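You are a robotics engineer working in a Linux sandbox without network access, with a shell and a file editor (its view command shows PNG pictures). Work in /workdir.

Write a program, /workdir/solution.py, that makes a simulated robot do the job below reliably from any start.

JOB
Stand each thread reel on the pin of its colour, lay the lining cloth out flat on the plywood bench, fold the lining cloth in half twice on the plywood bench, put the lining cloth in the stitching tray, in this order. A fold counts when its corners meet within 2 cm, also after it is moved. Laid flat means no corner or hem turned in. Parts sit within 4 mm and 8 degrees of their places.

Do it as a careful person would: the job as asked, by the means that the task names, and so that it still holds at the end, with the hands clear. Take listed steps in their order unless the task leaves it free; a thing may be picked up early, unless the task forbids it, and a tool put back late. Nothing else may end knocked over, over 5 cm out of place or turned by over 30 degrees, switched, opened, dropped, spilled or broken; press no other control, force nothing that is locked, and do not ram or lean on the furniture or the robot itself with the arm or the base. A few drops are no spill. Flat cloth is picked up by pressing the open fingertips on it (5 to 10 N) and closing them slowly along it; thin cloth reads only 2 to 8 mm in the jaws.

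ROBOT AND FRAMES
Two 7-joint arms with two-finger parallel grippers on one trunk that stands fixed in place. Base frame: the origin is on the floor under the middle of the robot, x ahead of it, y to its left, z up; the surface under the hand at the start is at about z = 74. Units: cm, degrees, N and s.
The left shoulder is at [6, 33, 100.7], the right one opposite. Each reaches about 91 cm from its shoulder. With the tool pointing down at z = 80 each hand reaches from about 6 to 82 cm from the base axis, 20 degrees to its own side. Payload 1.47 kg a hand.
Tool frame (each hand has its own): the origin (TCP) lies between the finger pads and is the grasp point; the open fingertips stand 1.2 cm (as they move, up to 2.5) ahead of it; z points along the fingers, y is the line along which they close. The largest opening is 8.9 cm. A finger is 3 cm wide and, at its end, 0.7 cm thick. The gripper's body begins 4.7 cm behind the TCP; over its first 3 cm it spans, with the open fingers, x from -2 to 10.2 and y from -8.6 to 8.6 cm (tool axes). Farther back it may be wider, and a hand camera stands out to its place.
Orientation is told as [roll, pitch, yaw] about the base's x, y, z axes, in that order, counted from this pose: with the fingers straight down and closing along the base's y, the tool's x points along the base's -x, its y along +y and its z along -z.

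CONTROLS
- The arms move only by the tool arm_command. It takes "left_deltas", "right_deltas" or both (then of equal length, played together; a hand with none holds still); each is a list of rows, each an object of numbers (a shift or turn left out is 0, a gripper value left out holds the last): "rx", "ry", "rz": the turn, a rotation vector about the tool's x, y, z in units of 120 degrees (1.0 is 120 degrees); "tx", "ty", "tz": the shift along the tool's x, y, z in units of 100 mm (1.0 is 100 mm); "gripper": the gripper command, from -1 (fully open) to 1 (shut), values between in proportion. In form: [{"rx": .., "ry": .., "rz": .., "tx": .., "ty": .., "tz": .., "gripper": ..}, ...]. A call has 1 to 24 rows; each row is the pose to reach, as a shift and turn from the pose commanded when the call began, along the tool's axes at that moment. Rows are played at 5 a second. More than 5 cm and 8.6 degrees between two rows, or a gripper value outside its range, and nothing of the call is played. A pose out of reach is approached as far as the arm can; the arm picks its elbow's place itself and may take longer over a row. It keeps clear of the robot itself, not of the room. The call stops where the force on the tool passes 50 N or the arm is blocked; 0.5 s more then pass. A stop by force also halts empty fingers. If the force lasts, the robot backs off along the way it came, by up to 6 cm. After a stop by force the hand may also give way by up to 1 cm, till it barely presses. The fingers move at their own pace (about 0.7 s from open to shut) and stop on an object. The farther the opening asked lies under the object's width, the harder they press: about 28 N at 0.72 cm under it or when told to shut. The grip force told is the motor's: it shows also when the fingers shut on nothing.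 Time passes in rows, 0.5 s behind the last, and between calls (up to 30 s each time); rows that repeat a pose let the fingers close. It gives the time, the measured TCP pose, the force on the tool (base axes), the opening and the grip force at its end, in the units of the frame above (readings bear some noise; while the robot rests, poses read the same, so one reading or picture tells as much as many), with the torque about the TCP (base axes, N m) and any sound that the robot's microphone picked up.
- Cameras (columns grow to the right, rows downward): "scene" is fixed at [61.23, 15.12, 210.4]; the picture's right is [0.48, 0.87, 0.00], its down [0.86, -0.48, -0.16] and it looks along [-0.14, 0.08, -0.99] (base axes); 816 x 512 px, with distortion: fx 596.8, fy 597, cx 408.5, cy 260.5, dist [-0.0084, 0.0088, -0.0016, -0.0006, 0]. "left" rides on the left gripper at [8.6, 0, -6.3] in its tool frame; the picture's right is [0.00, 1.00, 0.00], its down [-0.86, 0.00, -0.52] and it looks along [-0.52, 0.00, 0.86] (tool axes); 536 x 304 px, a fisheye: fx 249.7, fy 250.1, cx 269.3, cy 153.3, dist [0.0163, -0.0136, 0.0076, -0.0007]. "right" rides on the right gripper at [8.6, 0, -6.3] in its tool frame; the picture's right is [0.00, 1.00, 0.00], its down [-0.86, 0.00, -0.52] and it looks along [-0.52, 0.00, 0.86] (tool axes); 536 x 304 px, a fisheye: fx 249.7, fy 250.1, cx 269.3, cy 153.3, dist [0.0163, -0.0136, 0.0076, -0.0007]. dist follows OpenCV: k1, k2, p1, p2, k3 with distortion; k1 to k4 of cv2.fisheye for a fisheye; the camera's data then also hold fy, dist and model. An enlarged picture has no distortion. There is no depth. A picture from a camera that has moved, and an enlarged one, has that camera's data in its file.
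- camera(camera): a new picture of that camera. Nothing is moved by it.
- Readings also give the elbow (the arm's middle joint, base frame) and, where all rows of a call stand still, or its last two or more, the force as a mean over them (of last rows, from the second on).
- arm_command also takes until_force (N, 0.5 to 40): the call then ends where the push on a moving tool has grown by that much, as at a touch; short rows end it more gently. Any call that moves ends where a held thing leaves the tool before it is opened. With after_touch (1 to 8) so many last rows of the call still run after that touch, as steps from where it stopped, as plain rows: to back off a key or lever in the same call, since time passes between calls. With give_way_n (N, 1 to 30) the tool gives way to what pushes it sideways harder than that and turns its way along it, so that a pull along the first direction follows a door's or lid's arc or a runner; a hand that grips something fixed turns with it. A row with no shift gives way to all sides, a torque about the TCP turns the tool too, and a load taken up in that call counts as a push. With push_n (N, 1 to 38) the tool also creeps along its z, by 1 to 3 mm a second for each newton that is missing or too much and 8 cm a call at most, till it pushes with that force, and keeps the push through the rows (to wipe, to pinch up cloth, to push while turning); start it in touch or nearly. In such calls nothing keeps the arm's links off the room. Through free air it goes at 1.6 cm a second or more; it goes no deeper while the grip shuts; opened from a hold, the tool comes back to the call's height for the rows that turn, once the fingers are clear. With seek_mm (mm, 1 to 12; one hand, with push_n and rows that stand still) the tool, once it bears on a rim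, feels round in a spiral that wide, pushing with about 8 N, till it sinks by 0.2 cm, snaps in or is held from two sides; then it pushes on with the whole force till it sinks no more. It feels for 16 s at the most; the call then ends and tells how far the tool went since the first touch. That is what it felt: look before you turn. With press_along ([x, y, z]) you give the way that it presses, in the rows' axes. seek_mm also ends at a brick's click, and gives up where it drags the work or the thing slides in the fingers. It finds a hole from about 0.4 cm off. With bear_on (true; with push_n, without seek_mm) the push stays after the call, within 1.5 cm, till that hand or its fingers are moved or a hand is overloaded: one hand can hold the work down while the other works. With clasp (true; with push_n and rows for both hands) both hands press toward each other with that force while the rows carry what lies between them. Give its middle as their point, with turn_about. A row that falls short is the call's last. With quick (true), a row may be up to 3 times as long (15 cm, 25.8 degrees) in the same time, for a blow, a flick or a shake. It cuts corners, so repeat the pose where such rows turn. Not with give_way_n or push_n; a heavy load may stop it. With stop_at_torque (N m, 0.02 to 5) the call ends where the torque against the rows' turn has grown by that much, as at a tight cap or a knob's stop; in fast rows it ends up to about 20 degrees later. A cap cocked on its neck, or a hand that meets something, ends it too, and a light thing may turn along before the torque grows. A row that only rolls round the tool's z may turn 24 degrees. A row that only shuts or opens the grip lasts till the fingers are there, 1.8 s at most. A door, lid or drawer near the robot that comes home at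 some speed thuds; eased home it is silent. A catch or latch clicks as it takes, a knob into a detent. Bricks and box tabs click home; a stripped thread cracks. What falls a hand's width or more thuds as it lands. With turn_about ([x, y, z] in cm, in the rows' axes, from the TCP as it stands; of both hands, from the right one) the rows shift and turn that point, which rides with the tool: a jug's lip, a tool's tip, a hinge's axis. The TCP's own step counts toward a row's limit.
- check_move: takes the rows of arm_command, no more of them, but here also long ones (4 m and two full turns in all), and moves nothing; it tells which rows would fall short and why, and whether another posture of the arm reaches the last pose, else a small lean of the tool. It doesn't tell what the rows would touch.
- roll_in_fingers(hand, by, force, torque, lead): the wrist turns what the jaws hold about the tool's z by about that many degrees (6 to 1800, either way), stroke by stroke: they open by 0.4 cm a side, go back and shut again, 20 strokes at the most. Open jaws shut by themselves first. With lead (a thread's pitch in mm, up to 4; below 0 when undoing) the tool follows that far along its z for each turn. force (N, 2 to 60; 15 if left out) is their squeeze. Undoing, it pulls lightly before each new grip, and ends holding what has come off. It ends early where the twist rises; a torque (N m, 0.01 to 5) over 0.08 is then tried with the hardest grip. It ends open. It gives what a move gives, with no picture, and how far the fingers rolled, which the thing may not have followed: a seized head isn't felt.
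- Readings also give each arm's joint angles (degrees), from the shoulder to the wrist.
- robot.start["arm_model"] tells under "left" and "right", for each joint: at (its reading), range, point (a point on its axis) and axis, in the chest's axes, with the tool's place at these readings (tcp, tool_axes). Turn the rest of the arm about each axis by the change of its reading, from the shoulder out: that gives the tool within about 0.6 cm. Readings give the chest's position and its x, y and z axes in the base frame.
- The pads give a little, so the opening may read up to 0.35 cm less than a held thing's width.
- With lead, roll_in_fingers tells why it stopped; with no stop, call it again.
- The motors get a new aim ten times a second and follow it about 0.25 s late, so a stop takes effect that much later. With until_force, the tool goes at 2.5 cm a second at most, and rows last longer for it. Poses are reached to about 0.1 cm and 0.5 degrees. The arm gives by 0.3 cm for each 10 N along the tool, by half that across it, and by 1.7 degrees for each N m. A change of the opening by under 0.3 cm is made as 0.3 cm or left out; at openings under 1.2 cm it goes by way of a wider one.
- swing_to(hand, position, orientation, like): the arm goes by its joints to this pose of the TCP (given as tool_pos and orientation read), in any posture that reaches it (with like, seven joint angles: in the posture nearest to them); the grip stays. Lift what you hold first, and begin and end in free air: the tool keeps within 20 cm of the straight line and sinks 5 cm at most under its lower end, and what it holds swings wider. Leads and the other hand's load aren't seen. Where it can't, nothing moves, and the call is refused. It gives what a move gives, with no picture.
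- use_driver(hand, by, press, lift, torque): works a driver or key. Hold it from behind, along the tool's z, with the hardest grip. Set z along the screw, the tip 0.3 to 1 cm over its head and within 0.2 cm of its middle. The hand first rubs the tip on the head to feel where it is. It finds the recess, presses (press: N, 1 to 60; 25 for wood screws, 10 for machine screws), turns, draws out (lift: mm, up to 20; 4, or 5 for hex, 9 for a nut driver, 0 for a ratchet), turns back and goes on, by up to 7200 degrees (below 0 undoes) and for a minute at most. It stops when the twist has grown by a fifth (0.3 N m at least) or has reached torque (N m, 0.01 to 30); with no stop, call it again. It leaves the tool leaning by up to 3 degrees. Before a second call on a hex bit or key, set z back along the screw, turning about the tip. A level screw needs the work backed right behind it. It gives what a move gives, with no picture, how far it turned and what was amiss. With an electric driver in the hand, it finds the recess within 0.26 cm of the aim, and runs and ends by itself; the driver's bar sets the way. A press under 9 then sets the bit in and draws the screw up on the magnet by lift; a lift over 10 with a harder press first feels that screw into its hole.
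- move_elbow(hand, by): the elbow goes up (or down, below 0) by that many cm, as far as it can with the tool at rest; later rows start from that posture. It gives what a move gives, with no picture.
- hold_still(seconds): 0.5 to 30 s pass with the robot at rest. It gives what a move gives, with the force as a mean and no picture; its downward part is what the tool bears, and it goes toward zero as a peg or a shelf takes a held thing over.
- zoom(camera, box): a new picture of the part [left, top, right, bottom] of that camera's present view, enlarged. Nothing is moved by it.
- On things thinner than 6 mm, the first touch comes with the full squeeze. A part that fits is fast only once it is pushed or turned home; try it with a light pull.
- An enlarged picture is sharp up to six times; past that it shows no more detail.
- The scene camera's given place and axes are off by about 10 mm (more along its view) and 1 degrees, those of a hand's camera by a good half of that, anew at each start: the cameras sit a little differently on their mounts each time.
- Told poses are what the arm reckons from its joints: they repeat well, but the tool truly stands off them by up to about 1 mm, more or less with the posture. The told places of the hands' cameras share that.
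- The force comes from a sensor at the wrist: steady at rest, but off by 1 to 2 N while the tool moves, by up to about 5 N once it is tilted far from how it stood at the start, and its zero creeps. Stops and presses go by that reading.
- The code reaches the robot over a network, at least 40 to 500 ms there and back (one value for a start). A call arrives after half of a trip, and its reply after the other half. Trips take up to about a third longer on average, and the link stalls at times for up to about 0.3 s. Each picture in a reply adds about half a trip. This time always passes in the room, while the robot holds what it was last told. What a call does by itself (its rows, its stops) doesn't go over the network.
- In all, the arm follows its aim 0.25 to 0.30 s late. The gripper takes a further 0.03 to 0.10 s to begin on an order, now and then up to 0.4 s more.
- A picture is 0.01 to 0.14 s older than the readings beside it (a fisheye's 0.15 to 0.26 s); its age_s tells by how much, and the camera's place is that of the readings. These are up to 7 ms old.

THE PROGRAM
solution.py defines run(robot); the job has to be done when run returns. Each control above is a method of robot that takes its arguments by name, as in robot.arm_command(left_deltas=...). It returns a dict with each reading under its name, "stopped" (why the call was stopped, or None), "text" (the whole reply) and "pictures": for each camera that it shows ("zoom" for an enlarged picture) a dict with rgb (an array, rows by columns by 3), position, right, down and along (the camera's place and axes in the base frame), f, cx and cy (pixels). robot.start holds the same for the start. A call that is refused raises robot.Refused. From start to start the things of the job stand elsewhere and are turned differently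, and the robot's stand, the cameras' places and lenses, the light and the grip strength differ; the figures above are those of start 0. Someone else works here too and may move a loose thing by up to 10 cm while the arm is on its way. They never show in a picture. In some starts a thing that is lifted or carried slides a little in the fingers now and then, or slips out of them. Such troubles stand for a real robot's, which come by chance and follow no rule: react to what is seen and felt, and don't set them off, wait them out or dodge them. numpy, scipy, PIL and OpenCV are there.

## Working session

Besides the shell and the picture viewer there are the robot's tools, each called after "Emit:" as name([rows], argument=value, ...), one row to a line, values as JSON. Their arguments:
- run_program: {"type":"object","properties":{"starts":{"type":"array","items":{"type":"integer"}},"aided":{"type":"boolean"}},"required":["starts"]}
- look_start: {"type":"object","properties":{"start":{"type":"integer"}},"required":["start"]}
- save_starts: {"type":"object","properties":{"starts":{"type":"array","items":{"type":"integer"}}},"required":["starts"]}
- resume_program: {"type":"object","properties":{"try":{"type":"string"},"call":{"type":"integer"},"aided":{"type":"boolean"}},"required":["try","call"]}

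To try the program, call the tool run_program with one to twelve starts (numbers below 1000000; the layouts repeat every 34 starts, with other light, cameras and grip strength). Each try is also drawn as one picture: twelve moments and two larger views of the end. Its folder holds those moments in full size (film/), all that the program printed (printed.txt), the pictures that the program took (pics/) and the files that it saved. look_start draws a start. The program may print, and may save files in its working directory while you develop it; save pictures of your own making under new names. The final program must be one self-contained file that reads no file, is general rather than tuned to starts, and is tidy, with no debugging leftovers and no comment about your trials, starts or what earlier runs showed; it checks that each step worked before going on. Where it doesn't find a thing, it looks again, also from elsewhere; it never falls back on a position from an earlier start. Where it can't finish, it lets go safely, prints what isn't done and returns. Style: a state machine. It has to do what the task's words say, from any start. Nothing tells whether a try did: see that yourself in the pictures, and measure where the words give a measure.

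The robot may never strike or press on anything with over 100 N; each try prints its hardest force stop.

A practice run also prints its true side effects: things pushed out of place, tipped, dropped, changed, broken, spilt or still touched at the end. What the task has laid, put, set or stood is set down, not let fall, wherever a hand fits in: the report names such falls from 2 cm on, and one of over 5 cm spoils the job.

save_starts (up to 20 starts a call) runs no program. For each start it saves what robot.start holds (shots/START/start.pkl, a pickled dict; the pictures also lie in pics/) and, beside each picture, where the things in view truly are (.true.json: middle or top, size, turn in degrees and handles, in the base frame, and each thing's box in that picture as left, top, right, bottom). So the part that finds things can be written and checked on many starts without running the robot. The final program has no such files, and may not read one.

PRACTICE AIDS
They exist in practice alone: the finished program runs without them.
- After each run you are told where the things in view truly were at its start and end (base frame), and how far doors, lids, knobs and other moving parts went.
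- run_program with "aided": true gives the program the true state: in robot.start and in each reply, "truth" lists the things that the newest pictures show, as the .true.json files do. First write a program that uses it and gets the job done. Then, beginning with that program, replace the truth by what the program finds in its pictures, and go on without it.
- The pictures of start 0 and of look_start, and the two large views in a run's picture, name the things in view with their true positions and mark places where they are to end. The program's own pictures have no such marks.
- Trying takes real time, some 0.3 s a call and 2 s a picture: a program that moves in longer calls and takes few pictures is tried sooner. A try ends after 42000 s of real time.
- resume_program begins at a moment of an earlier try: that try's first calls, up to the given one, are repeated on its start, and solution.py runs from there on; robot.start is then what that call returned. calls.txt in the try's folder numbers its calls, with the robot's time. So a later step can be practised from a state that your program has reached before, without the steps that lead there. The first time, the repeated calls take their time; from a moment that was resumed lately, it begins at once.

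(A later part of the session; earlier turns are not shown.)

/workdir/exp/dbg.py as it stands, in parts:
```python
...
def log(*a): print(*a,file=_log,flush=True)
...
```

Emit:
run_program(starts=[37,41,42,44,47,54,60,65,77,93,46,63], aided=true)

```text
start 37: the program ran to its end; ended at 1014 s after 391 calls; force stops 0; side effects: none; picture: runs/034_start37/film.png
truly, at the start (base frame, cm): stitching tray middle [56.2, -29.0, 76.7], turned 22.0 degrees; thread reel middle [29.5, 23.7, 76.8], turned 135.0 degrees; thread reel middle [64.6, 22.4, 76.8], turned -96.0 degrees; thread reel middle [39.1, 39.3, 77.7], turned -90.0 degrees; thread reel middle [45.3, 39.3, 77.7], turned -90.0 degrees; thread reel middle [36.3, 47.6, 76.8], turned -124.0 degrees; lining cloth middle [44.7, 10.7, 76.1], its own corners [[48.8, 16.4, 74.1], [55.4, 6.2, 74.1], [41.4, 0.8, 74.4], [31.6, 22.2, 74.1]], 30% lying open; plywood bench top [59.5, 0.7, 74.0], turned -90.0 degrees; stitching tray top [57.5, -32.2, 74.5], turned 22.0 degrees; reel board middle [39.1, 39.3, 74.4], turned -90.0 degrees
truly, at the end (base frame, cm): stitching tray middle [56.2, -29.0, 76.7], turned 22.0 degrees; thread reel middle [57.8, 49.5, 76.8], turned 40.0 degrees; thread reel middle [52.2, 49.6, 76.8], turned -65.0 degrees; thread reel middle [39.1, 39.9, 77.7], turned -90.0 degrees; thread reel middle [45.3, 39.6, 77.7], turned -91.0 degrees; thread reel middle [36.3, 47.6, 76.8], turned -124.0 degrees; lining cloth middle [51.9, 11.7, 74.2], its own corners [[67.0, -10.0, 74.1], [36.6, -5.3, 74.1], [35.7, 34.6, 75.1], [68.6, 27.9, 74.1]], 94% lying open; plywood bench top [59.5, 0.7, 74.0], turned -90.0 degrees; stitching tray top [57.5, -32.2, 74.5], turned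 22.0 degrees; reel board middle [39.1, 39.7, 74.4], turned -91.0 degrees
WATCHDOG

start 41: the program ran to its end; ended at 1017 s after 379 calls; force stops 0; side effects: lining is still touched; picture: runs/034_start41/film.png
truly, at the start (base frame, cm): stitching tray middle [50.9, -32.0, 76.7], turned -96.0 degrees; thread reel middle [53.3, 10.6, 76.8], turned -10.0 degrees; thread reel middle [49.4, 16.3, 76.8], turned 171.0 degrees; thread reel middle [39.7, 31.9, 77.7], turned -94.0 degrees; thread reel middle [45.9, 31.5, 77.7], turned -94.0 degrees; thread reel middle [33.1, 11.2, 76.8], turned 82.0 degrees; lining cloth middle [45.4, -3.4, 76.1], its own corners [[51.3, 2.8, 74.1], [56.0, -7.7, 74.1], [42.2, -14.9, 74.1], [33.3, 7.3, 74.1]], 28% lying open; plywood bench top [59.5, -9.3, 74.0], turned -90.0 degrees; stitching tray top [47.4, -31.7, 74.5], turned -96.0 degrees; reel board middle [39.7, 31.9, 74.4], turned -94.0 degrees
truly, at the end (base frame, cm): stitching tray middle [50.9, -32.0, 76.7], turned -96.0 degrees; thread reel middle [52.2, 41.0, 76.8], turned 152.0 degrees; thread reel middle [64.0, 41.0, 76.8], turned -160.0 degrees; thread reel middle [39.8, 31.9, 77.7], turned -94.0 degrees; thread reel middle [45.9, 31.5, 77.7], turned -94.0 degrees; thread reel middle [57.8, 41.0, 76.8], turned 129.0 degrees; lining cloth middle [56.8, 3.4, 106.5], its own corners [[55.7, 19.8, 85.0], [59.1, -14.6, 89.6], [53.8, -10.8, 124.6], [54.3, 18.7, 121.7]], 16% lying open; plywood bench top [59.5, -9.3, 74.0], turned -90.0 degrees; stitching tray top [47.4, -31.7, 74.5], turned -96.0 degrees
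WATCHDOG

start 42: the program ran to its end; ended at 1068 s after 415 calls; force stops 0; side effects: lining is still touched; picture: runs/034_start42/film.png
truly, at the start (base frame, cm): stitching tray middle [59.8, -32.6, 76.7], turned -125.0 degrees; thread reel middle [41.4, 47.6, 76.8], turned -71.0 degrees; thread reel middle [68.2, 15.0, 76.8], turned 15.0 degrees; thread reel middle [42.5, 35.6, 77.7], turned -91.0 degrees; thread reel middle [48.7, 35.5, 77.7], turned -91.0 degrees; thread reel middle [40.8, 23.7, 76.8], turned -116.0 degrees; lining cloth middle [51.1, 9.0, 76.2], its own corners [[56.4, 12.8, 74.1], [58.7, 4.1, 77.6], [45.3, -1.8, 74.1], [41.4, 20.6, 74.1]], 25% lying open; plywood bench top [64.5, -4.3, 74.0], turned -90.0 degrees; stitching tray top [56.9, -30.6, 74.5], turned -125.0 degrees; reel board middle [42.5, 35.6, 74.4], turned -91.0 degrees
truly, at the end (base frame, cm): stitching tray middle [59.8, -32.6, 76.7], turned -125.0 degrees; thread reel middle [41.4, 47.6, 76.8], turned -71.0 degrees; thread reel middle [64.2, 45.6, 76.8], turned 41.0 degrees; thread reel middle [42.5, 36.1, 77.7], turned -93.0 degrees; thread reel middle [48.6, 35.8, 77.7], turned -93.0 degrees; thread reel middle [58.1, 45.4, 76.8], turned -56.0 degrees; lining cloth middle [49.1, 12.1, 74.1], its own corners [[30.1, -2.7, 74.0], [27.9, 31.5, 74.1], [70.5, 28.1, 74.1], [66.7, -2.4, 74.1]], 95% lying open; plywood bench top [64.5, -4.3, 74.0], turned -90.0 degrees; stitching tray top [56.9, -30.6, 74.5], turned -125.0 degrees; reel board middle [42.5, 36.1, 74.4], turned -93.0 degrees
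WATCHDOG

start 44: the program ran to its end; ended at 990 s after 400 calls; force stops 0; side effects: lining is still touched; picture: runs/034_start44/film.png
truly, at the start (base frame, cm): stitching tray middle [53.4, -29.0, 76.7], turned -71.0 degrees; thread reel middle [32.7, 40.7, 77.7], turned -40.0 degrees; thread reel middle [65.8, 20.0, 76.8], turned 164.0 degrees; thread reel middle [40.7, 43.2, 77.7], turned -100.0 degrees; thread reel middle [46.8, 42.1, 77.7], turned -100.0 degrees; thread reel middle [50.6, 25.6, 76.8], turned -79.0 degrees; lining cloth middle [45.4, 6.6, 76.1], its own corners [[51.4, 12.8, 74.1], [56.0, 2.3, 74.1], [42.2, -4.9, 74.1], [33.3, 17.3, 74.1]], 28% lying open; plywood bench top [59.5, 0.7, 74.0], turned -90.0 degrees; stitching tray top [50.1, -30.1, 74.5], turned -71.0 degrees; reel board middle [40.7, 43.2, 74.4], turned -100.0 degrees
truly, at the end (base frame, cm): stitching tray middle [53.4, -29.0, 76.7], turned -71.0 degrees; thread reel middle [32.7, 40.7, 77.7], turned -40.0 degrees; thread reel middle [46.0, 53.5, 76.8], turned -156.0 degrees; thread reel middle [40.7, 43.2, 77.7], turned -100.0 degrees; thread reel middle [46.8, 42.1, 77.7], turned -100.0 degrees; thread reel middle [51.9, 53.6, 76.8], turned -44.0 degrees; lining cloth middle [43.3, 14.6, 74.8], its own corners [[25.9, 36.6, 74.8], [60.4, 30.9, 79.3], [61.3, -4.2, 77.3], [27.8, -3.6, 74.1]], 92% lying open; plywood bench top [59.5, 0.7, 74.0], turned -90.0 degrees; stitching tray top [50.1, -30.1, 74.5], turned -71.0 degrees; reel board middle [40.7, 43.2, 74.4], turned -100.0 degrees
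WATCHDOG

start 47: the program ran to its end; ended at 917 s after 348 calls; force stops 0; side effects: lining is still touched; picture: runs/034_start47/film.png
truly, at the start (base frame, cm): stitching tray middle [56.1, -23.8, 76.7], turned -84.0 degrees; thread reel middle [45.4, 55.4, 76.8], turned -98.0 degrees; thread reel middle [53.4, 29.1, 76.8], turned -127.0 degrees; thread reel middle [46.7, 44.2, 77.7], turned -91.0 degrees; thread reel middle [52.9, 44.1, 77.7], turned -91.0 degrees; thread reel middle [33.0, 28.0, 76.8], turned 43.0 degrees; lining cloth middle [50.4, 11.6, 76.1], its own corners [[56.4, 17.8, 74.1], [61.0, 7.3, 74.1], [47.2, 0.1, 74.1], [38.3, 22.3, 74.1]], 28% lying open; plywood bench top [64.5, 5.7, 74.0], turned -90.0 degrees; stitching tray top [52.7, -24.1, 74.5], turned -84.0 degrees
truly, at the end (base frame, cm): stitching tray middle [56.1, -23.8, 76.7], turned -84.0 degrees; thread reel middle [45.4, 55.4, 76.8], turned -98.0 degrees; thread reel middle [58.0, 54.5, 76.8], turned -99.0 degrees; thread reel middle [54.4, 40.1, 77.7], turned -93.0 degrees; thread reel middle [60.5, 39.9, 77.7], turned -93.0 degrees; thread reel middle [51.9, 54.5, 76.8], turned 79.0 degrees; lining cloth middle [49.0, 13.9, 74.9], its own corners [[31.0, 11.0, 74.1], [41.4, 21.5, 74.3], [71.8, 8.3, 79.2], [39.6, 14.8, 75.8]], 31% lying open; plywood bench top [64.5, 5.7, 74.0], turned -90.0 degrees; stitching tray top [52.7, -24.1, 74.5], turned -84.0 degrees; reel board middle [55.2, 39.7, 74.4], turned -93.0 degrees
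WATCHDOG

start 54: the program ran to its end; ended at 1000 s after 411 calls; force stops 0; side effects: lining is still touched; picture: runs/034_start54/film.png
truly, at the start (base frame, cm): stitching tray middle [53.5, -31.5, 76.7], turned -107.0 degrees; thread reel middle [48.2, 25.4, 76.8], turned 66.0 degrees; thread reel middle [65.4, 40.9, 76.8], turned 28.0 degrees; thread reel middle [46.1, 39.0, 77.7], turned -103.0 degrees; thread reel middle [52.1, 37.6, 77.7], turned -103.0 degrees; thread reel middle [55.7, 26.3, 76.8], turned 60.0 degrees; lining cloth middle [50.4, 6.6, 76.1], its own corners [[56.4, 12.8, 74.1], [61.0, 2.3, 74.1], [47.2, -4.9, 74.1], [38.3, 17.3, 74.1]], 28% lying open; plywood bench top [64.5, 0.7, 74.0], turned -90.0 degrees; stitching tray top [50.1, -30.4, 74.5], turned -107.0 degrees; reel board middle [46.1, 39.0, 74.4], turned -103.0 degrees
truly, at the end (base frame, cm): stitching tray middle [53.5, -31.5, 76.7], turned -107.0 degrees; thread reel middle [57.9, 49.4, 76.8], turned 93.0 degrees; thread reel middle [65.4, 40.9, 76.8], turned 28.0 degrees; thread reel middle [46.1, 39.0, 77.7], turned -103.0 degrees; thread reel middle [52.1, 37.6, 77.7], turned -103.0 degrees; thread reel middle [52.1, 49.5, 76.8], turned 87.0 degrees; lining cloth middle [54.9, 9.1, 106.5], its own corners [[54.3, 27.3, 121.5], [55.2, 22.7, 90.9], [53.0, -11.6, 91.0], [54.0, -5.6, 123.8]], 17% lying open; plywood bench top [64.5, 0.7, 74.0], turned -90.0 degrees; stitching tray top [50.1, -30.4, 74.5], turned -107.0 degrees
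WATCHDOG

start 60: the program ran to its end; ended at 975 s after 354 calls; force stops 1, the hardest at 50 N; side effects: lining is still touched; picture: runs/034_start60/film.png
truly, at the start (base frame, cm): stitching tray middle [57.5, -25.7, 76.7], turned -38.0 degrees; thread reel middle [32.2, 38.8, 76.8], turned -60.0 degrees; thread reel middle [36.2, 30.4, 76.8], turned 110.0 degrees; thread reel middle [43.5, 45.7, 77.7], turned -104.0 degrees; thread reel middle [49.6, 44.2, 77.7], turned -104.0 degrees; thread reel middle [69.9, 27.4, 76.8], turned 164.0 degrees; lining cloth middle [50.4, 11.6, 76.1], its own corners [[56.4, 17.8, 74.1], [61.0, 7.3, 74.1], [47.2, 0.1, 74.1], [38.3, 22.3, 74.1]], 28% lying open; plywood bench top [64.5, 5.7, 74.0], turned -90.0 degrees; stitching tray top [55.3, -28.4, 74.5], turned -38.0 degrees
truly, at the end (base frame, cm): stitching tray middle [57.5, -25.7, 76.7], turned -38.0 degrees; thread reel middle [46.0, 55.4, 76.8], turned -55.0 degrees; thread reel middle [58.1, 55.5, 76.8], turned 137.0 degrees; thread reel middle [43.5, 45.7, 77.7], turned -104.0 degrees; thread reel middle [49.6, 44.2, 77.7], turned -104.0 degrees; thread reel middle [52.1, 55.6, 76.8], turned -169.0 degrees; lining cloth middle [54.3, 17.8, 107.0], its own corners [[51.3, 3.0, 124.0], [50.5, 33.5, 121.5], [55.2, 34.7, 86.2], [53.3, 1.8, 88.4]], 13% lying open; plywood bench top [64.5, 5.7, 74.0], turned -90.0 degrees; stitching tray top [55.3, -28.4, 74.5], turned -38.0 degrees
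WATCHDOG

start 65: the program ran to its end; ended at 1012 s after 408 calls; force stops 0; side effects: lining is still touched; picture: runs/034_start65/film.png
truly, at the start (base frame, cm): stitching tray middle [55.9, -36.2, 76.7], turned 103.0 degrees; thread reel middle [44.3, 14.7, 76.8], turned -171.0 degrees; thread reel middle [51.2, 42.8, 76.8], turned 75.0 degrees; thread reel middle [43.3, 31.6, 77.7], turned -94.0 degrees; thread reel middle [49.5, 31.1, 77.7], turned -94.0 degrees; thread reel middle [56.7, 16.0, 76.8], turned -50.0 degrees; lining cloth middle [49.7, 0.9, 76.2], its own corners [[54.1, 6.2, 74.0], [60.5, -3.6, 74.1], [49.1, -9.6, 74.3], [39.0, 10.1, 74.1]], 28% lying open; plywood bench top [64.5, -9.3, 74.0], turned -90.0 degrees; stitching tray top [59.3, -35.4, 74.5], turned 103.0 degrees; reel board middle [43.3, 31.6, 74.4], turned -94.0 degrees
truly, at the end (base frame, cm): stitching tray middle [55.9, -36.2, 76.7], turned 103.0 degrees; thread reel middle [63.9, 42.1, 76.8], turned -76.0 degrees; thread reel middle [51.2, 42.8, 76.8], turned 75.0 degrees; thread reel middle [43.3, 31.6, 77.7], turned -94.0 degrees; thread reel middle [49.5, 31.1, 77.7], turned -94.0 degrees; thread reel middle [57.9, 42.0, 76.8], turned 129.0 degrees; lining cloth middle [57.6, 3.3, 108.0], its own corners [[52.7, -10.0, 122.6], [53.3, 18.9, 123.5], [56.5, 21.2, 87.4], [57.6, -13.3, 90.4]], 17% lying open; plywood bench top [64.5, -9.3, 74.0], turned -90.0 degrees; stitching tray top [59.3, -35.4, 74.5], turned 103.0 degrees
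WATCHDOG

start 77: the program ran to its end; ended at 889 s after 336 calls; force stops 0; side effects: lining is still touched; picture: runs/034_start77/film.png
truly, at the start (base frame, cm): stitching tray middle [55.5, -36.1, 76.7], turned 106.0 degrees; thread reel middle [40.3, 48.7, 76.8], turned 136.0 degrees; thread reel middle [60.4, 38.8, 76.8], turned 157.0 degrees; thread reel middle [43.8, 34.9, 77.7], turned -94.0 degrees; thread reel middle [50.0, 34.4, 77.7], turned -94.0 degrees; thread reel middle [37.8, 26.0, 76.8], turned 85.0 degrees; lining cloth middle [52.6, 5.1, 76.2], its own corners [[56.8, 11.5, 74.1], [63.7, 3.3, 74.8], [47.3, -6.2, 74.1], [41.2, 14.5, 74.1]], 27% lying open; plywood bench top [64.5, -4.3, 74.0], turned -90.0 degrees; stitching tray top [58.9, -35.1, 74.5], turned 106.0 degrees; reel board middle [43.8, 34.9, 74.4], turned -94.0 degrees
truly, at the end (base frame, cm): stitching tray middle [55.5, -36.1, 76.7], turned 106.0 degrees; thread reel middle [40.3, 48.7, 76.8], turned 136.0 degrees; thread reel middle [60.4, 38.8, 76.8], turned 157.0 degrees; thread reel middle [43.8, 34.9, 77.7], turned -94.0 degrees; thread reel middle [50.0, 34.4, 77.7], turned -94.0 degrees; thread reel middle [58.1, 45.5, 76.8], turned 111.0 degrees; lining cloth middle [14.1, 3.2, 105.7], its own corners [[13.7, -14.2, 84.7], [17.3, -13.4, 115.8], [15.6, 25.4, 119.7], [14.6, 3.8, 100.5]], 12% lying open; plywood bench top [64.5, -4.3, 74.0], turned -90.0 degrees; stitching tray top [58.9, -35.1, 74.5], turned 106.0 degrees
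WATCHDOG

start 93: the program ran to its end; ended at 889 s after 355 calls; force stops 0; side effects: lining is still touched; picture: runs/034_start93/film.png
truly, at the start (base frame, cm): stitching tray middle [61.5, -39.6, 76.7], turned -100.0 degrees; thread reel middle [65.5, 43.1, 76.8], turned -119.0 degrees; thread reel middle [56.0, 47.1, 76.8], turned -56.0 degrees; thread reel middle [42.3, 35.7, 77.7], turned -94.0 degrees; thread reel middle [48.4, 35.2, 77.7], turned -94.0 degrees; thread reel middle [35.4, 23.5, 76.8], turned 75.0 degrees; lining cloth middle [44.4, 5.8, 76.2], its own corners [[48.8, 7.6, 74.1], [51.1, -2.8, 77.3], [35.4, -4.2, 74.1], [36.7, 20.6, 74.1]], 28% lying open; plywood bench top [59.5, -4.3, 74.0], turned -90.0 degrees; stitching tray top [58.1, -39.0, 74.5], turned -100.0 degrees; reel board middle [42.3, 35.7, 74.4], turned -94.0 degrees
truly, at the end (base frame, cm): stitching tray middle [61.5, -39.6, 76.7], turned -100.0 degrees; thread reel middle [65.5, 43.1, 76.8], turned -119.0 degrees; thread reel middle [56.0, 47.1, 76.8], turned -56.0 degrees; thread reel middle [42.3, 35.7, 77.7], turned -94.0 degrees; thread reel middle [48.4, 35.2, 77.7], turned -94.0 degrees; thread reel middle [46.0, 46.0, 76.8], turned 157.0 degrees; lining cloth middle [52.4, 1.3, 111.9], its own corners [[51.0, 2.9, 90.9], [53.2, -17.2, 114.4], [56.6, -2.6, 100.1], [50.4, 18.3, 119.3]], 16% lying open; plywood bench top [59.5, -4.3, 74.0], turned -90.0 degrees; stitching tray top [58.1, -39.0, 74.5], turned -100.0 degrees
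WATCHDOG

start 46: the program ran to its end; ended at 1039 s after 381 calls; force stops 1, the hardest at 50 N; side effects: none; picture: runs/034_start46/film.png
truly, at the start (base frame, cm): stitching tray middle [72.5, -31.7, 76.7], turned 169.0 degrees; thread reel middle [52.7, 17.9, 76.8], turned 156.0 degrees; thread reel middle [46.8, 21.6, 76.8], turned 67.0 degrees; thread reel middle [42.5, 38.3, 77.7], turned -102.0 degrees; thread reel middle [48.5, 37.0, 77.7], turned -102.0 degrees; thread reel middle [36.3, 42.1, 77.7], turned -136.0 degrees; lining cloth middle [50.1, -1.8, 76.1], its own corners [[54.4, 3.2, 74.1], [59.9, -4.1, 77.0], [45.2, -12.0, 74.0], [39.7, 7.4, 74.1]], 28% lying open; plywood bench top [64.5, -4.3, 74.0], turned -90.0 degrees; stitching tray top [73.2, -28.3, 74.5], turned 169.0 degrees; reel board middle [42.5, 38.3, 74.4], turned -102.0 degrees
truly, at the end (base frame, cm): stitching tray middle [72.5, -31.7, 76.7], turned 169.0 degrees; thread reel middle [45.9, 48.5, 76.8], turned -30.0 degrees; thread reel middle [52.0, 48.6, 76.8], turned -128.0 degrees; thread reel middle [42.5, 38.3, 77.7], turned -102.0 degrees; thread reel middle [48.5, 37.0, 77.7], turned -102.0 degrees; thread reel middle [36.3, 42.1, 77.7], turned -136.0 degrees; lining cloth middle [55.0, 11.2, 74.2], its own corners [[33.3, 27.8, 74.1], [35.4, -6.2, 75.3], [73.7, -6.5, 74.1], [72.2, 29.9, 74.1]], 91% lying open; plywood bench top [64.5, -4.3, 74.0], turned -90.0 degrees; stitching tray top [73.2, -28.3, 74.5], turned 169.0 degrees; reel board middle [42.5, 38.3, 74.4], turned -102.0 degrees
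WATCHDOG

start 63: the program ran to its end; ended at 964 s after 387 calls; force stops 0; side effects: lining is still touched; picture: runs/034_start63/film.png
truly, at the start (base frame, cm): stitching tray middle [54.1, -30.9, 76.7], turned -40.0 degrees; thread reel middle [24.7, 54.2, 76.8], turned -15.0 degrees; thread reel middle [35.0, 22.7, 76.8], turned -2.0 degrees; thread reel middle [40.7, 38.8, 77.7], turned -104.0 degrees; thread reel middle [46.7, 37.2, 77.7], turned -104.0 degrees; thread reel middle [48.6, 53.7, 76.8], turned 105.0 degrees; lining cloth middle [43.0, 4.6, 76.0], its own corners [[47.5, 11.3, 74.1], [55.6, 0.9, 74.8], [41.5, -7.4, 74.1], [28.6, 15.7, 74.1]], 33% lying open; plywood bench top [59.5, 0.7, 74.0], turned -90.0 degrees; stitching tray top [51.8, -33.6, 74.5], turned -40.0 degrees; reel board middle [40.7, 38.8, 74.4], turned -104.0 degrees
truly, at the end (base frame, cm): stitching tray middle [54.1, -30.9, 76.7], turned -40.0 degrees; thread reel middle [24.7, 54.2, 76.8], turned -15.0 degrees; thread reel middle [51.9, 49.0, 76.8], turned -4.0 degrees; thread reel middle [40.8, 38.9, 77.7], turned -105.0 degrees; thread reel middle [46.8, 37.3, 77.7], turned -105.0 degrees; thread reel middle [48.6, 53.7, 76.8], turned 105.0 degrees; lining cloth middle [58.8, 12.5, 77.4], its own corners [[43.8, -0.5, 83.5], [44.2, 25.6, 84.5], [81.2, 28.1, 74.4], [74.7, -6.4, 74.1]], 78% lying open; plywood bench top [59.5, 0.7, 74.0], turned -90.0 degrees; stitching tray top [51.8, -33.6, 74.5], turned -40.0 degrees; reel board middle [40.8, 38.9, 74.4], turned -105.0 degrees
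WATCHDOG
```

```bash
cd /workdir; cat > dev/lays.py <<'E'
import sys,re,glob,numpy as np
rows=[]
for run in sys.argv[1].split(','):
  for d in sorted(glob.glob(f'/workdir/runs/{run}_start*'),key=lambda d:int(d.split('start')[-1])):
    last=None;ev=[];kind=None;C=None;Pn=None;sw=None
    for l in open(d+'/log.txt'):
        if l.startswith('PARAM'): Pn=eval(l[6:].replace('np.float64','float'))
        if l.startswith('STATE lift'): kind='L'; ev=[]; sp=[]; P=Pn; sw=None; di=None
        if l.startswith('STATE fold') or l.startswith('STATE drag'): kind=None
        if l.startswith('  PINCH') and kind:
            ev.append(l.split('-> w')[1].strip()); m=re.search(r'spot \[(.*?)\] in (\S+)',l); sp.append((np.array(m[1].split(),float),float(m[2])))
        if l.startswith('  TRAIL') and kind:
            di=int(l.split()[4]); le=[round(-np.array(x.split(),float)@[np.cos(np.radians(di)),np.sin(np.radians(di))]) for x in re.findall(r' l\[(.*?)\]',l)]; di=f'd{di} l{le}'
        if l.startswith('SETBACK'): ev.append('!'+l[8:20])
        if l.startswith('  LOOK'):
            m=re.search(r'#(\d+) area (\d+) .*uneven (\S+) folds (\S+) stuck \d+ (.*)',l); cur=(int(m[2]),float(m[3]))
            if kind=='L' and len(sp)==2 and C is not None:
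                ks=[np.linalg.norm(C[:,:2]-p,axis=1).argmin() for p,_ in sp]; ds=[round(float(np.linalg.norm(C[k,:2]-p)),1) for k,(p,_) in zip(ks,sp)]
                L=np.linalg.norm(C[ks[0]]-C[ks[1]])
                if all(3.0<x<6.2 for x in ds) and L>33 and last[0]>1300:
                    rows.append((d.split('start')[-1]+'#'+m[1],last,cur,round(L),P,di,sw,ev))
            last=cur; kind=None; C=np.array(eval(m[5])[1]) if eval(m[5]) else None
keys=sys.argv[2].split(',')
rows.sort(key=lambda r:[r[4][k] for k in keys])
for r in rows: print(r[0].ljust(7),*r[1],'->',*r[2],'OK' if r[2][0]>=1580 and r[2][1]<=.9 else '  ',r[3],*[r[4][k] for k in keys],r[5],*r[7])
E
python dev/lays.py 034 skew,end,height,lean,slack,depth | cut -c1-110
```

```text
46#208  1573 1.0 -> 1594 1.4    36 0 air 2.5 0.0 0.3 3.5 d180 l[0, 0] 0.2 0.2
44#332  1500 3.3 -> 1579 2.2    42 0 air 2.5 0.0 1.5 3.5 d-176 l[0, 0] 0.25 0.2
46#191  1540 1.4 -> 1573 1.0    37 0 air 2.5 0.0 1.5 3.5 d180 l[0, 0] 0.2 0.2
44#206  1472 2.0 -> 1591 0.9 OK 42 0 air 2.5 20.0 0.3 4.0 d0 l[20, 20] 1.12 1.04
65#120  1559 2.3 -> 1523 1.4    42 0 air 2.5 20.0 0.3 4.0 d-172 l[20, 8] 0.23 0.2
65#176  1426 3.0 -> 1353 1.8    43 0 air 2.5 20.0 0.3 4.0 None 0.16 0.65 !stopped in r
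44#115  1563 1.7 -> 1545 1.1    42 0 air 2.5 20.0 1.5 3.5 d-176 l[8, 6] 0.25 0.2
37#320  1405 3.2 -> 1448 1.5    35 0 air 2.5 20.0 1.5 4.0 d4 l[0, 20] 1.2 0.21
44#352  1579 2.2 -> 1529 1.8    42 0 air 2.5 20.0 1.5 4.0 d0 l[0, 6] 0.25 0.2
47#116  1612 1.6 -> 1596 1.7    37 0 air 2.5 20.0 1.5 4.0 d180 l[10, 6] 0.27 0.27
77#157  1576 0.9 -> 1593 0.9 OK 37 0 air 2.5 35.0 1.5 3.5 d180 l[0, 22] 0.17 0.17
63#121  1440 2.0 -> 1501 3.3    35 0 air 2.5 35.0 1.5 4.0 d176 l[-10, 0] 0.2 0.48
54#135  1588 1.4 -> 1488 3.4    42 0 air 5.0 0.0 0.3 3.5 d168 l[0, 0] 0.19 0.19
77#232  1583 2.4 -> 1532 1.8    36 0 air 5.0 0.0 0.3 3.5 d-180 l[0, 0] 0.19 0.19
42#370  1518 2.7 -> 1606 1.1    36 0 air 5.0 0.0 1.5 4.0 d0 l[0, 0] 1.0 0.24
37#97   1576 1.3 -> 1609 0.4 OK 37 0 air 5.0 20.0 0.3 3.5 d-176 l[20, 6] 0.23 0.21
37#192  1588 2.0 -> 1599 2.1    42 0 air 5.0 20.0 1.5 3.5 d0 l[20, 20] 0.23 0.23
46#242  1596 1.3 -> 1596 1.2    37 0 air 5.0 20.0 1.5 3.5 d180 l[9, 6] 0.2 0.23
65#307  1585 3.7 -> 564 8.5    36 0 air 5.0 20.0 1.5 3.5 d180 l[20] 0.52 0.2
42#134  1583 1.9 -> 1551 1.1    38 0 air 5.0 20.0 1.5 4.0 d180 l[9, 6] 0.24 0.19
41#245  1588 1.6 -> 1444 1.5    41 0 air 5.0 35.0 0.3 4.0 d180 l[23, 21] 0.2 0.2
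44#278  1560 2.7 -> 1557 2.3    43 0 air 9.0 20.0 0.3 3.5 d0 l[20, 20] 0.2 0.2
42#97   1555 0.6 -> 1536 1.0    36 0 air 9.0 20.0 0.3 4.0 d180 l[20, 6] 0.19 0.24
42#333  1450 1.9 -> 1557 1.0    42 0 air 9.0 20.0 0.3 4.0 d180 l[20, 6] 0.24 1.19
44#187  1524 1.7 -> 1472 2.0    40 0 air 9.0 20.0 0.3 4.0 d180 l[20, 6] 0.25 0.25
46#259  1596 1.2 -> 1552 1.9    36 0 air 9.0 20.0 1.5 4.0 d180 l[20, 6] 0.2 0.2
47#322  1618 1.0 -> 1601 1.9    43 0 air 9.0 20.0 1.5 4.0 d180 l[20, 6] 0.2 0.17
54#346  1568 2.1 -> 1528 2.2    35 0 air 9.0 20.0 1.5 4.0 d180 l[20, 6] 0.26 0.19
93#71   1568 1.2 -> 1547 0.8    43 0 air 9.0 20.0 1.5 4.0 d180 l[20, 6] 0.2 0.2
42#316  1558 1.7 -> 1450 1.9    43 0 air 9.0 35.0 1.5 3.5 d0 l[9, 21] 0.24 0.35
77#287  1593 2.9 -> 1575 3.1    42 0 air 9.0 35.0 1.5 3.5 d-176 l[23, 22] 0.17 0.24
47#79   1547 0.8 -> 1615 0.5 OK 43 0 air 9.0 35.0 1.5 4.0 d0 l[0, 21] 0.2 0.24
41#155  1584 0.8 -> 1568 0.9    42 0 low 0 0.0 2.0 3.5 None 0.2 0.51 !stopped in r
44#389  1562 2.6 -> 1533 3.1    42 0 low 0 0.0 2.0 3.5 d-176 l[0, 0] 0.25 0.25
42#244  1508 1.7 -> 1455 1.9    36 0 low 0 0.0 2.0 4.0 d0 l[0, 0] 0.19 0.19
46#278  1552 1.9 -> 1529 1.0    36 0 low 0 0.0 2.0 4.0 d8 l[-14, 0] 0.2 0.2
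46#347  1495 1.3 -> 1453 1.0    37 0 low 0 0.0 2.0 4.0 d8 l[-27, 0] 0.36 0.2
54#82   1526 1.2 -> 1513 1.5    41 0 low 0 0.0 2.0 4.0 d172 l[0, 0] 1.12 0.19
54#170  1549 2.0 -> 1504 1.2    43 0 low 0 0.0 2.0 4.0 d168 l[0, 0] 0.19 0.19
37#134  1584 0.7 -> 1550 1.1    37 0 low 0 0.0 4.0 3.5 d-176 l[0, -14] 0.23 0.23
46#155  1530 2.2 -> 1540 2.6    37 0 low 0 0.0 4.0 3.5 d180 l[0, 0] 0.59 0.2
54#187  1504 1.2 -> 1461 3.6    39 0 low 0 0.0 4.0 3.5 d180 l[0, 0] 0.29 0.26
60#118  1593 2.0 -> 1500 1.2    37 0 low 0 0.0 4.0 3.5 d176 l[0, 0] 0.21 0.21 !stopped in r
63#193  1563 1.9 -> 1533 2.7    36 0 low 0 0.0 4.0 3.5 d176 l[9, 0] 0.24 0.16
65#381  1542 1.7 -> 1488 4.2    36 0 low 0 0.0 4.0 3.5 d180 l[0, 0] 0.2 0.2
77#251  1532 1.8 -> 1529 2.6    36 0 low 0 0.0 4.0 3.5 d0 l[0, 14] 0.41 0.24
41#335  1493 2.2 -> 1451 2.3    39 0 low 0 0.0 4.0 4.0 d-4 l[0, -42] 0.23 0.23
63#85   1445 0.7 -> 1518 0.8    37 0 low 0 0.0 4.0 4.0 d0 l[0, 0] 0.24 0.2
63#376  1523 3.1 -> 1485 3.1    42 0 low 0 0.0 4.0 4.0 d0 l[0, 0] 0.24 0.24
42#170  1574 1.5 -> 1602 0.9 OK 38 45 air 2.5 0.0 0.3 3.5 d180 l[0, 0] 0.19 0.19
44#97   1591 1.2 -> 1563 1.7    36 45 air 2.5 0.0 0.3 3.5 d180 l[0, 0] 0.17 0.2
41#210  1576 2.2 -> 1574 2.0    42 45 air 2.5 0.0 0.3 4.0 d180 l[0, -13] 0.23 0.16
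41#140  1510 1.5 -> 1584 0.8 OK 43 45 air 2.5 20.0 0.3 3.5 d0 l[0, 6] 0.16 0.16
54#364  1528 2.2 -> 1591 3.4    41 45 air 2.5 20.0 1.5 3.5 d172 l[10, 20] 0.26 0.16
54#384  1591 3.4 -> 1559 2.1    36 45 air 2.5 20.0 1.5 3.5 d180 l[20, 6] 0.16 0.29
54#258  1598 2.9 -> 1583 1.9    37 45 air 2.5 20.0 1.5 4.0 d180 l[20, 6] 0.19 0.19
65#233  1564 2.3 -> 1480 2.5    35 45 air 2.5 20.0 1.5 4.0 d180 l[20, 7] 0.2 0.2
65#270  1427 2.0 -> 1566 3.2    36 45 air 2.5 20.0 1.5 4.0 d180 l[20, 7] 0.16 0.2
42#408  1608 1.5 -> 1601 1.8    34 45 air 2.5 35.0 0.3 3.5 d0 l[0, 0] 1.32 0.24
44#224  1591 0.9 -> 1598 1.8    37 45 air 2.5 35.0 0.3 3.5 d0 l[0, 0] 0.2 0.17
77#215  1570 3.4 -> 1583 2.4    36 45 air 2.5 35.0 0.3 3.5 d0 l[0, 0] 0.17 0.24
47#135  1596 1.7 -> 846 4.0    36 45 air 2.5 35.0 0.3 4.0 d0 l[-11] 0.24 0.07
93#90   1547 0.8 -> 1600 2.2    34 45 air 2.5 35.0 0.3 4.0 d180 l[23, 0] 0.2 0.2
41#298  1493 2.1 -> 1519 2.2    40 45 air 5.0 0.0 0.3 3.5 d180 l[0, 0] 0.23 0.16
46#138  1540 2.7 -> 1530 2.2    36 45 air 5.0 0.0 0.3 3.5 d8 l[-14, 0] 0.2 0.2
41#228  1574 2.0 -> 1588 1.6    43 45 air 5.0 0.0 0.3 4.0 d-4 l[0, 0] 0.16 0.16
54#222  1593 2.5 -> 1587 1.7    37 45 air 5.0 0.0 1.5 4.0 d180 l[0, 0] 0.16 0.19
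65#216  1522 1.3 -> 1564 2.3    35 45 air 5.0 20.0 0.3 4.0 d0 l[7, 6] 0.2 0.16
44#371  1529 1.8 -> 1562 2.6    40 45 air 5.0 20.0 1.5 3.5 d0 l[8, 20] 0.17 0.25
46#328  1540 2.5 -> 1495 1.3    37 45 air 5.0 20.0 1.5 4.0 d180 l[20, 6] 0.16 0.16
93#128  1563 2.3 -> 1405 4.2    42 45 air 5.0 20.0 1.5 4.0 d180 l[20, 7] 0.2 0.2
44#150  1575 2.6 -> 1600 1.4    43 45 air 5.0 35.0 0.3 3.5 d-172 l[22, 0] 0.2 0.17
63#265  1472 2.6 -> 1412 4.2    36 45 air 5.0 35.0 0.3 3.5 None 0.44 1.36 !stopped in r
37#157  1550 1.1 -> 1598 2.2    37 45 air 9.0 0.0 0.3 3.5 d12 l[-13, 14] 0.21 0.16
37#247  1582 2.2 -> 1529 1.1    37 45 air 9.0 0.0 0.3 3.5 d-172 l[0, -14] 0.16 0.21
93#163  1537 3.4 -> 1502 2.9    43 45 air 9.0 0.0 0.3 4.0 d180 l[0, 0] 0.2 0.2
54#403  1559 2.1 -> 1579 3.9    35 45 air 9.0 0.0 1.5 3.5 d0 l[0, 0] 0.26 0.16
47#97   1615 0.5 -> 1612 1.6    37 45 air 9.0 0.0 1.5 4.0 d0 l[-12, 0] 0.24 0.17
65#158  1337 2.3 -> 1426 3.0    42 45 air 9.0 20.0 0.3 3.5 d-172 l[20, 20] 0.2 0.16
65#195  1353 1.8 -> 1522 1.3    35 45 air 9.0 20.0 0.3 4.0 d180 l[0, 7] 0.16 0.23
37#266  1529 1.1 -> 1563 2.1    36 45 air 9.0 20.0 1.5 3.5 d4 l[7, 20] 0.23 0.16
44#241  1598 1.8 -> 1412 2.1    37 45 air 9.0 20.0 1.5 4.0 d-180 l[20, 6] 0.17 0.2
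54#152  1488 3.4 -> 1549 2.0    37 45 air 9.0 20.0 1.5 4.0 d180 l[20, 6] 0.19 0.19
60#327  1560 3.7 -> 1536 2.4    36 45 air 9.0 35.0 0.3 4.0 d176 l[35, 21] 0.17 0.21
63#103  1518 0.8 -> 1440 2.0    38 45 air 9.0 35.0 0.3 4.0 d176 l[35, 0] 0.2 0.2
42#153  1551 1.1 -> 1574 1.5    37 45 air 9.0 35.0 1.5 3.5 d0 l[0, 0] 0.19 0.19
42#389  1606 1.1 -> 1608 1.5    35 45 air 9.0 35.0 1.5 4.0 d0 l[0, 0] 1.27 0.16
65#399  1488 4.2 -> 1468 2.4    37 45 air 9.0 35.0 1.5 4.0 d180 l[35, -13] 0.2 0.2
37#230  1519 1.6 -> 1582 2.2    37 45 low 0 0.0 0.3 3.5 d4 l[-12, 0] 0.23 0.21
37#339  1448 1.5 -> 1504 3.0    35 45 low 0 0.0 0.3 3.5 d4 l[0, 0] 0.23 0.21
42#189  1602 0.9 -> 1580 2.6    37 45 low 0 0.0 0.3 3.5 d0 l[0, 0] 0.24 0.19
44#80   1492 2.4 -> 1591 1.2    37 45 low 0 0.0 0.3 3.5 d0 l[0, 0] 0.2 0.17
44#133  1545 1.1 -> 1575 2.6    43 45 low 0 0.0 0.3 3.5 d0 l[0, 0] 0.17 0.2
44#260  1412 2.1 -> 1560 2.7    34 45 low 0 0.0 0.3 3.5 d0 l[0, 0] 0.2 0.17
63#139  1501 3.3 -> 1571 2.6    37 45 low 0 0.0 0.3 3.5 d176 l[0, 0] 0.16 0.2
77#268  1529 2.6 -> 1593 2.9    36 45 low 0 0.0 0.3 3.5 d180 l[0, 0] 0.19 0.17
54#117  1582 0.7 -> 1588 1.4    37 45 low 0 0.0 0.3 4.0 d180 l[0, 0] 0.19 0.26
65#102  1548 2.5 -> 1559 2.3    37 45 low 0 0.0 0.3 4.0 d180 l[0, 0] 0.2 0.2
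41#192  1603 0.8 -> 1576 2.2    37 45 low 0 0.0 1.5 3.5 d-4 l[0, 0] 0.23 0.08
46#311  1526 1.5 -> 1540 2.5    36 45 low 0 0.0 1.5 3.5 d8 l[-27, 0] 0.2 1.4
77#196  1564 2.0 -> 1570 3.4    37 45 low 0 0.0 1.5 3.5 d180 l[0, 0] 0.24 0.17
37#174  1598 2.2 -> 1588 2.0    37 45 low 0 0.0 1.5 4.0 d-176 l[0, 0] 0.21 0.23
41#262  1444 1.5 -> 1154 7.8    37 45 low 0 0.0 1.5 4.0 None 0.08 0.16 !stopped in r
54#293  1585 1.5 -> 1577 1.7    36 45 low 0 0.0 1.5 4.0 d180 l[0, 0] 0.19 0.26
60#96   1482 2.0 -> 1593 2.0    37 45 low 0 0.0 1.5 4.0 d4 l[-12, 0] 0.21 0.17
60#137  1500 1.2 -> 1597 2.4    36 45 low 0 0.0 1.5 4.0 d4 l[-12, 0] 0.21 0.17
60#347  1536 2.4 -> 1607 2.8    34 45 low 0 0.0 1.5 4.0 d0 l[0, 0] 0.23 0.17
42#261  1455 1.9 -> 1497 2.8    37 90 air 2.5 20.0 0.3 3.5 d180 l[20, 6] 0.24 0.24
54#275  1583 1.9 -> 1585 1.5    42 90 air 2.5 20.0 0.3 3.5 d-12 l[8, 6] 0.19 0.26
60#157  1597 2.4 -> 338 1.4    37 90 air 2.5 20.0 0.3 3.5 None 0.21 0.21 !there is no  !there is no 
42#280  1497 2.8 -> 1555 2.1    37 90 air 5.0 0.0 1.5 4.0 d0 l[0, 0] 0.19 0.24
46#174  1540 2.6 -> 1540 1.4    36 90 air 5.0 20.0 0.3 4.0 d8 l[-20, 0] 0.23 0.2
54#312  1577 1.7 -> 1558 3.5    35 90 air 5.0 20.0 1.5 3.5 d0 l[7, 6] 0.26 0.26
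54#329  1558 3.5 -> 1568 2.1    37 90 air 5.0 20.0 1.5 4.0 d180 l[20, 6] 0.16 1.28
93#243  1505 2.3 -> 339 2.4    36 90 air 5.0 35.0 0.3 4.0 None 0.2 0.2 !there is no  !there is no  !there is n
54#100  1513 1.5 -> 1582 0.7 OK 43 90 air 9.0 0.0 0.3 3.5 d-12 l[0, 0] 0.19 0.19
42#351  1557 1.0 -> 1518 2.7    37 90 air 9.0 20.0 0.3 3.5 d180 l[20, 6] 0.24 0.19
46#225  1594 1.4 -> 1596 1.3    36 90 air 9.0 20.0 1.5 4.0 d180 l[20, 6] 1.31 0.2
65#139  1523 1.4 -> 1337 2.3    36 90 air 9.0 20.0 1.5 4.0 d180 l[20, 7] 0.2 0.23
77#86   1519 2.5 -> 532 1.3    42 90 air 9.0 35.0 0.3 3.5 None 0.19 0.19 !there is no  !there is no  !there is
37#301  1512 2.4 -> 1405 3.2    40 90 air 9.0 35.0 0.3 4.0 d180 l[35, 0] 0.23 0.23
54#205  1461 3.6 -> 1593 2.5    39 90 air 9.0 35.0 0.3 4.0 d-12 l[0, 7] 0.26 0.29
41#173  1568 0.9 -> 1603 0.8 OK 36 90 air 9.0 35.0 1.5 4.0 d180 l[23, -13] 0.16 0.2
47#268  1582 0.8 -> 339 0.4    37 90 low 0 0.0 0.3 3.5 None 0.2 0.17 !there is no  !there is no  !there is no 
37#116  1609 0.4 -> 1584 0.7 OK 37 90 low 0 0.0 0.3 4.0 d4 l[0, 0] 0.28 0.21
37#283  1563 2.1 -> 1512 2.4    36 90 low 0 0.0 0.3 4.0 d-176 l[0, 0] 0.23 0.21
46#119  1583 1.0 -> 1540 2.7    37 90 low 0 0.0 1.5 3.5 d180 l[0, 0] 0.2 0.2
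47#342  1601 1.9 -> 472 14.9    37 90 low 0 0.0 1.5 3.5 d0 l[-11] 0.17 0.14
77#304  1575 3.1 -> 442 2.3    36 90 low 0 0.0 1.5 3.5 d0 l[0] 0.19 0.07 !stopped in r
37#210  1599 2.1 -> 1519 1.6    34 90 low 0 0.0 1.5 4.0 d-176 l[0, 0] 0.21 0.69
44#313  1562 1.5 -> 1500 3.3    36 90 low 0 0.0 1.5 4.0 d180 l[0, 0] 0.17 0.28
44#296  1557 2.3 -> 1562 1.5    37 90 low 0 25.0 0.3 3.5 d0 l[0, 11] 0.25 0.2
93#109  1600 2.2 -> 1563 2.3    37 90 low 0 25.0 0.3 3.5 d0 l[0, 14] 0.2 0.2
42#116  1536 1.0 -> 1583 1.9    37 90 low 0 25.0 0.3 4.0 d0 l[0, 11] 0.27 0.19
44#169  1600 1.4 -> 1524 1.7    37 90 low 0 25.0 1.5 4.0 d180 l[25, 11] 0.2 0.64
```

```bash
cd /workdir/dev; python lk.py 034 46#208 46#191 44#332 47#116 77#157 42#370 37#97 37#192 46#242 42#134 47#322 42#97 42#170 44#97 41#210 54#258 44#224 54#222 54#117 60#137 37#116 42#116 54#275 41#173 size=300 2>&1 | tail -3
```

```text
(no output)
```

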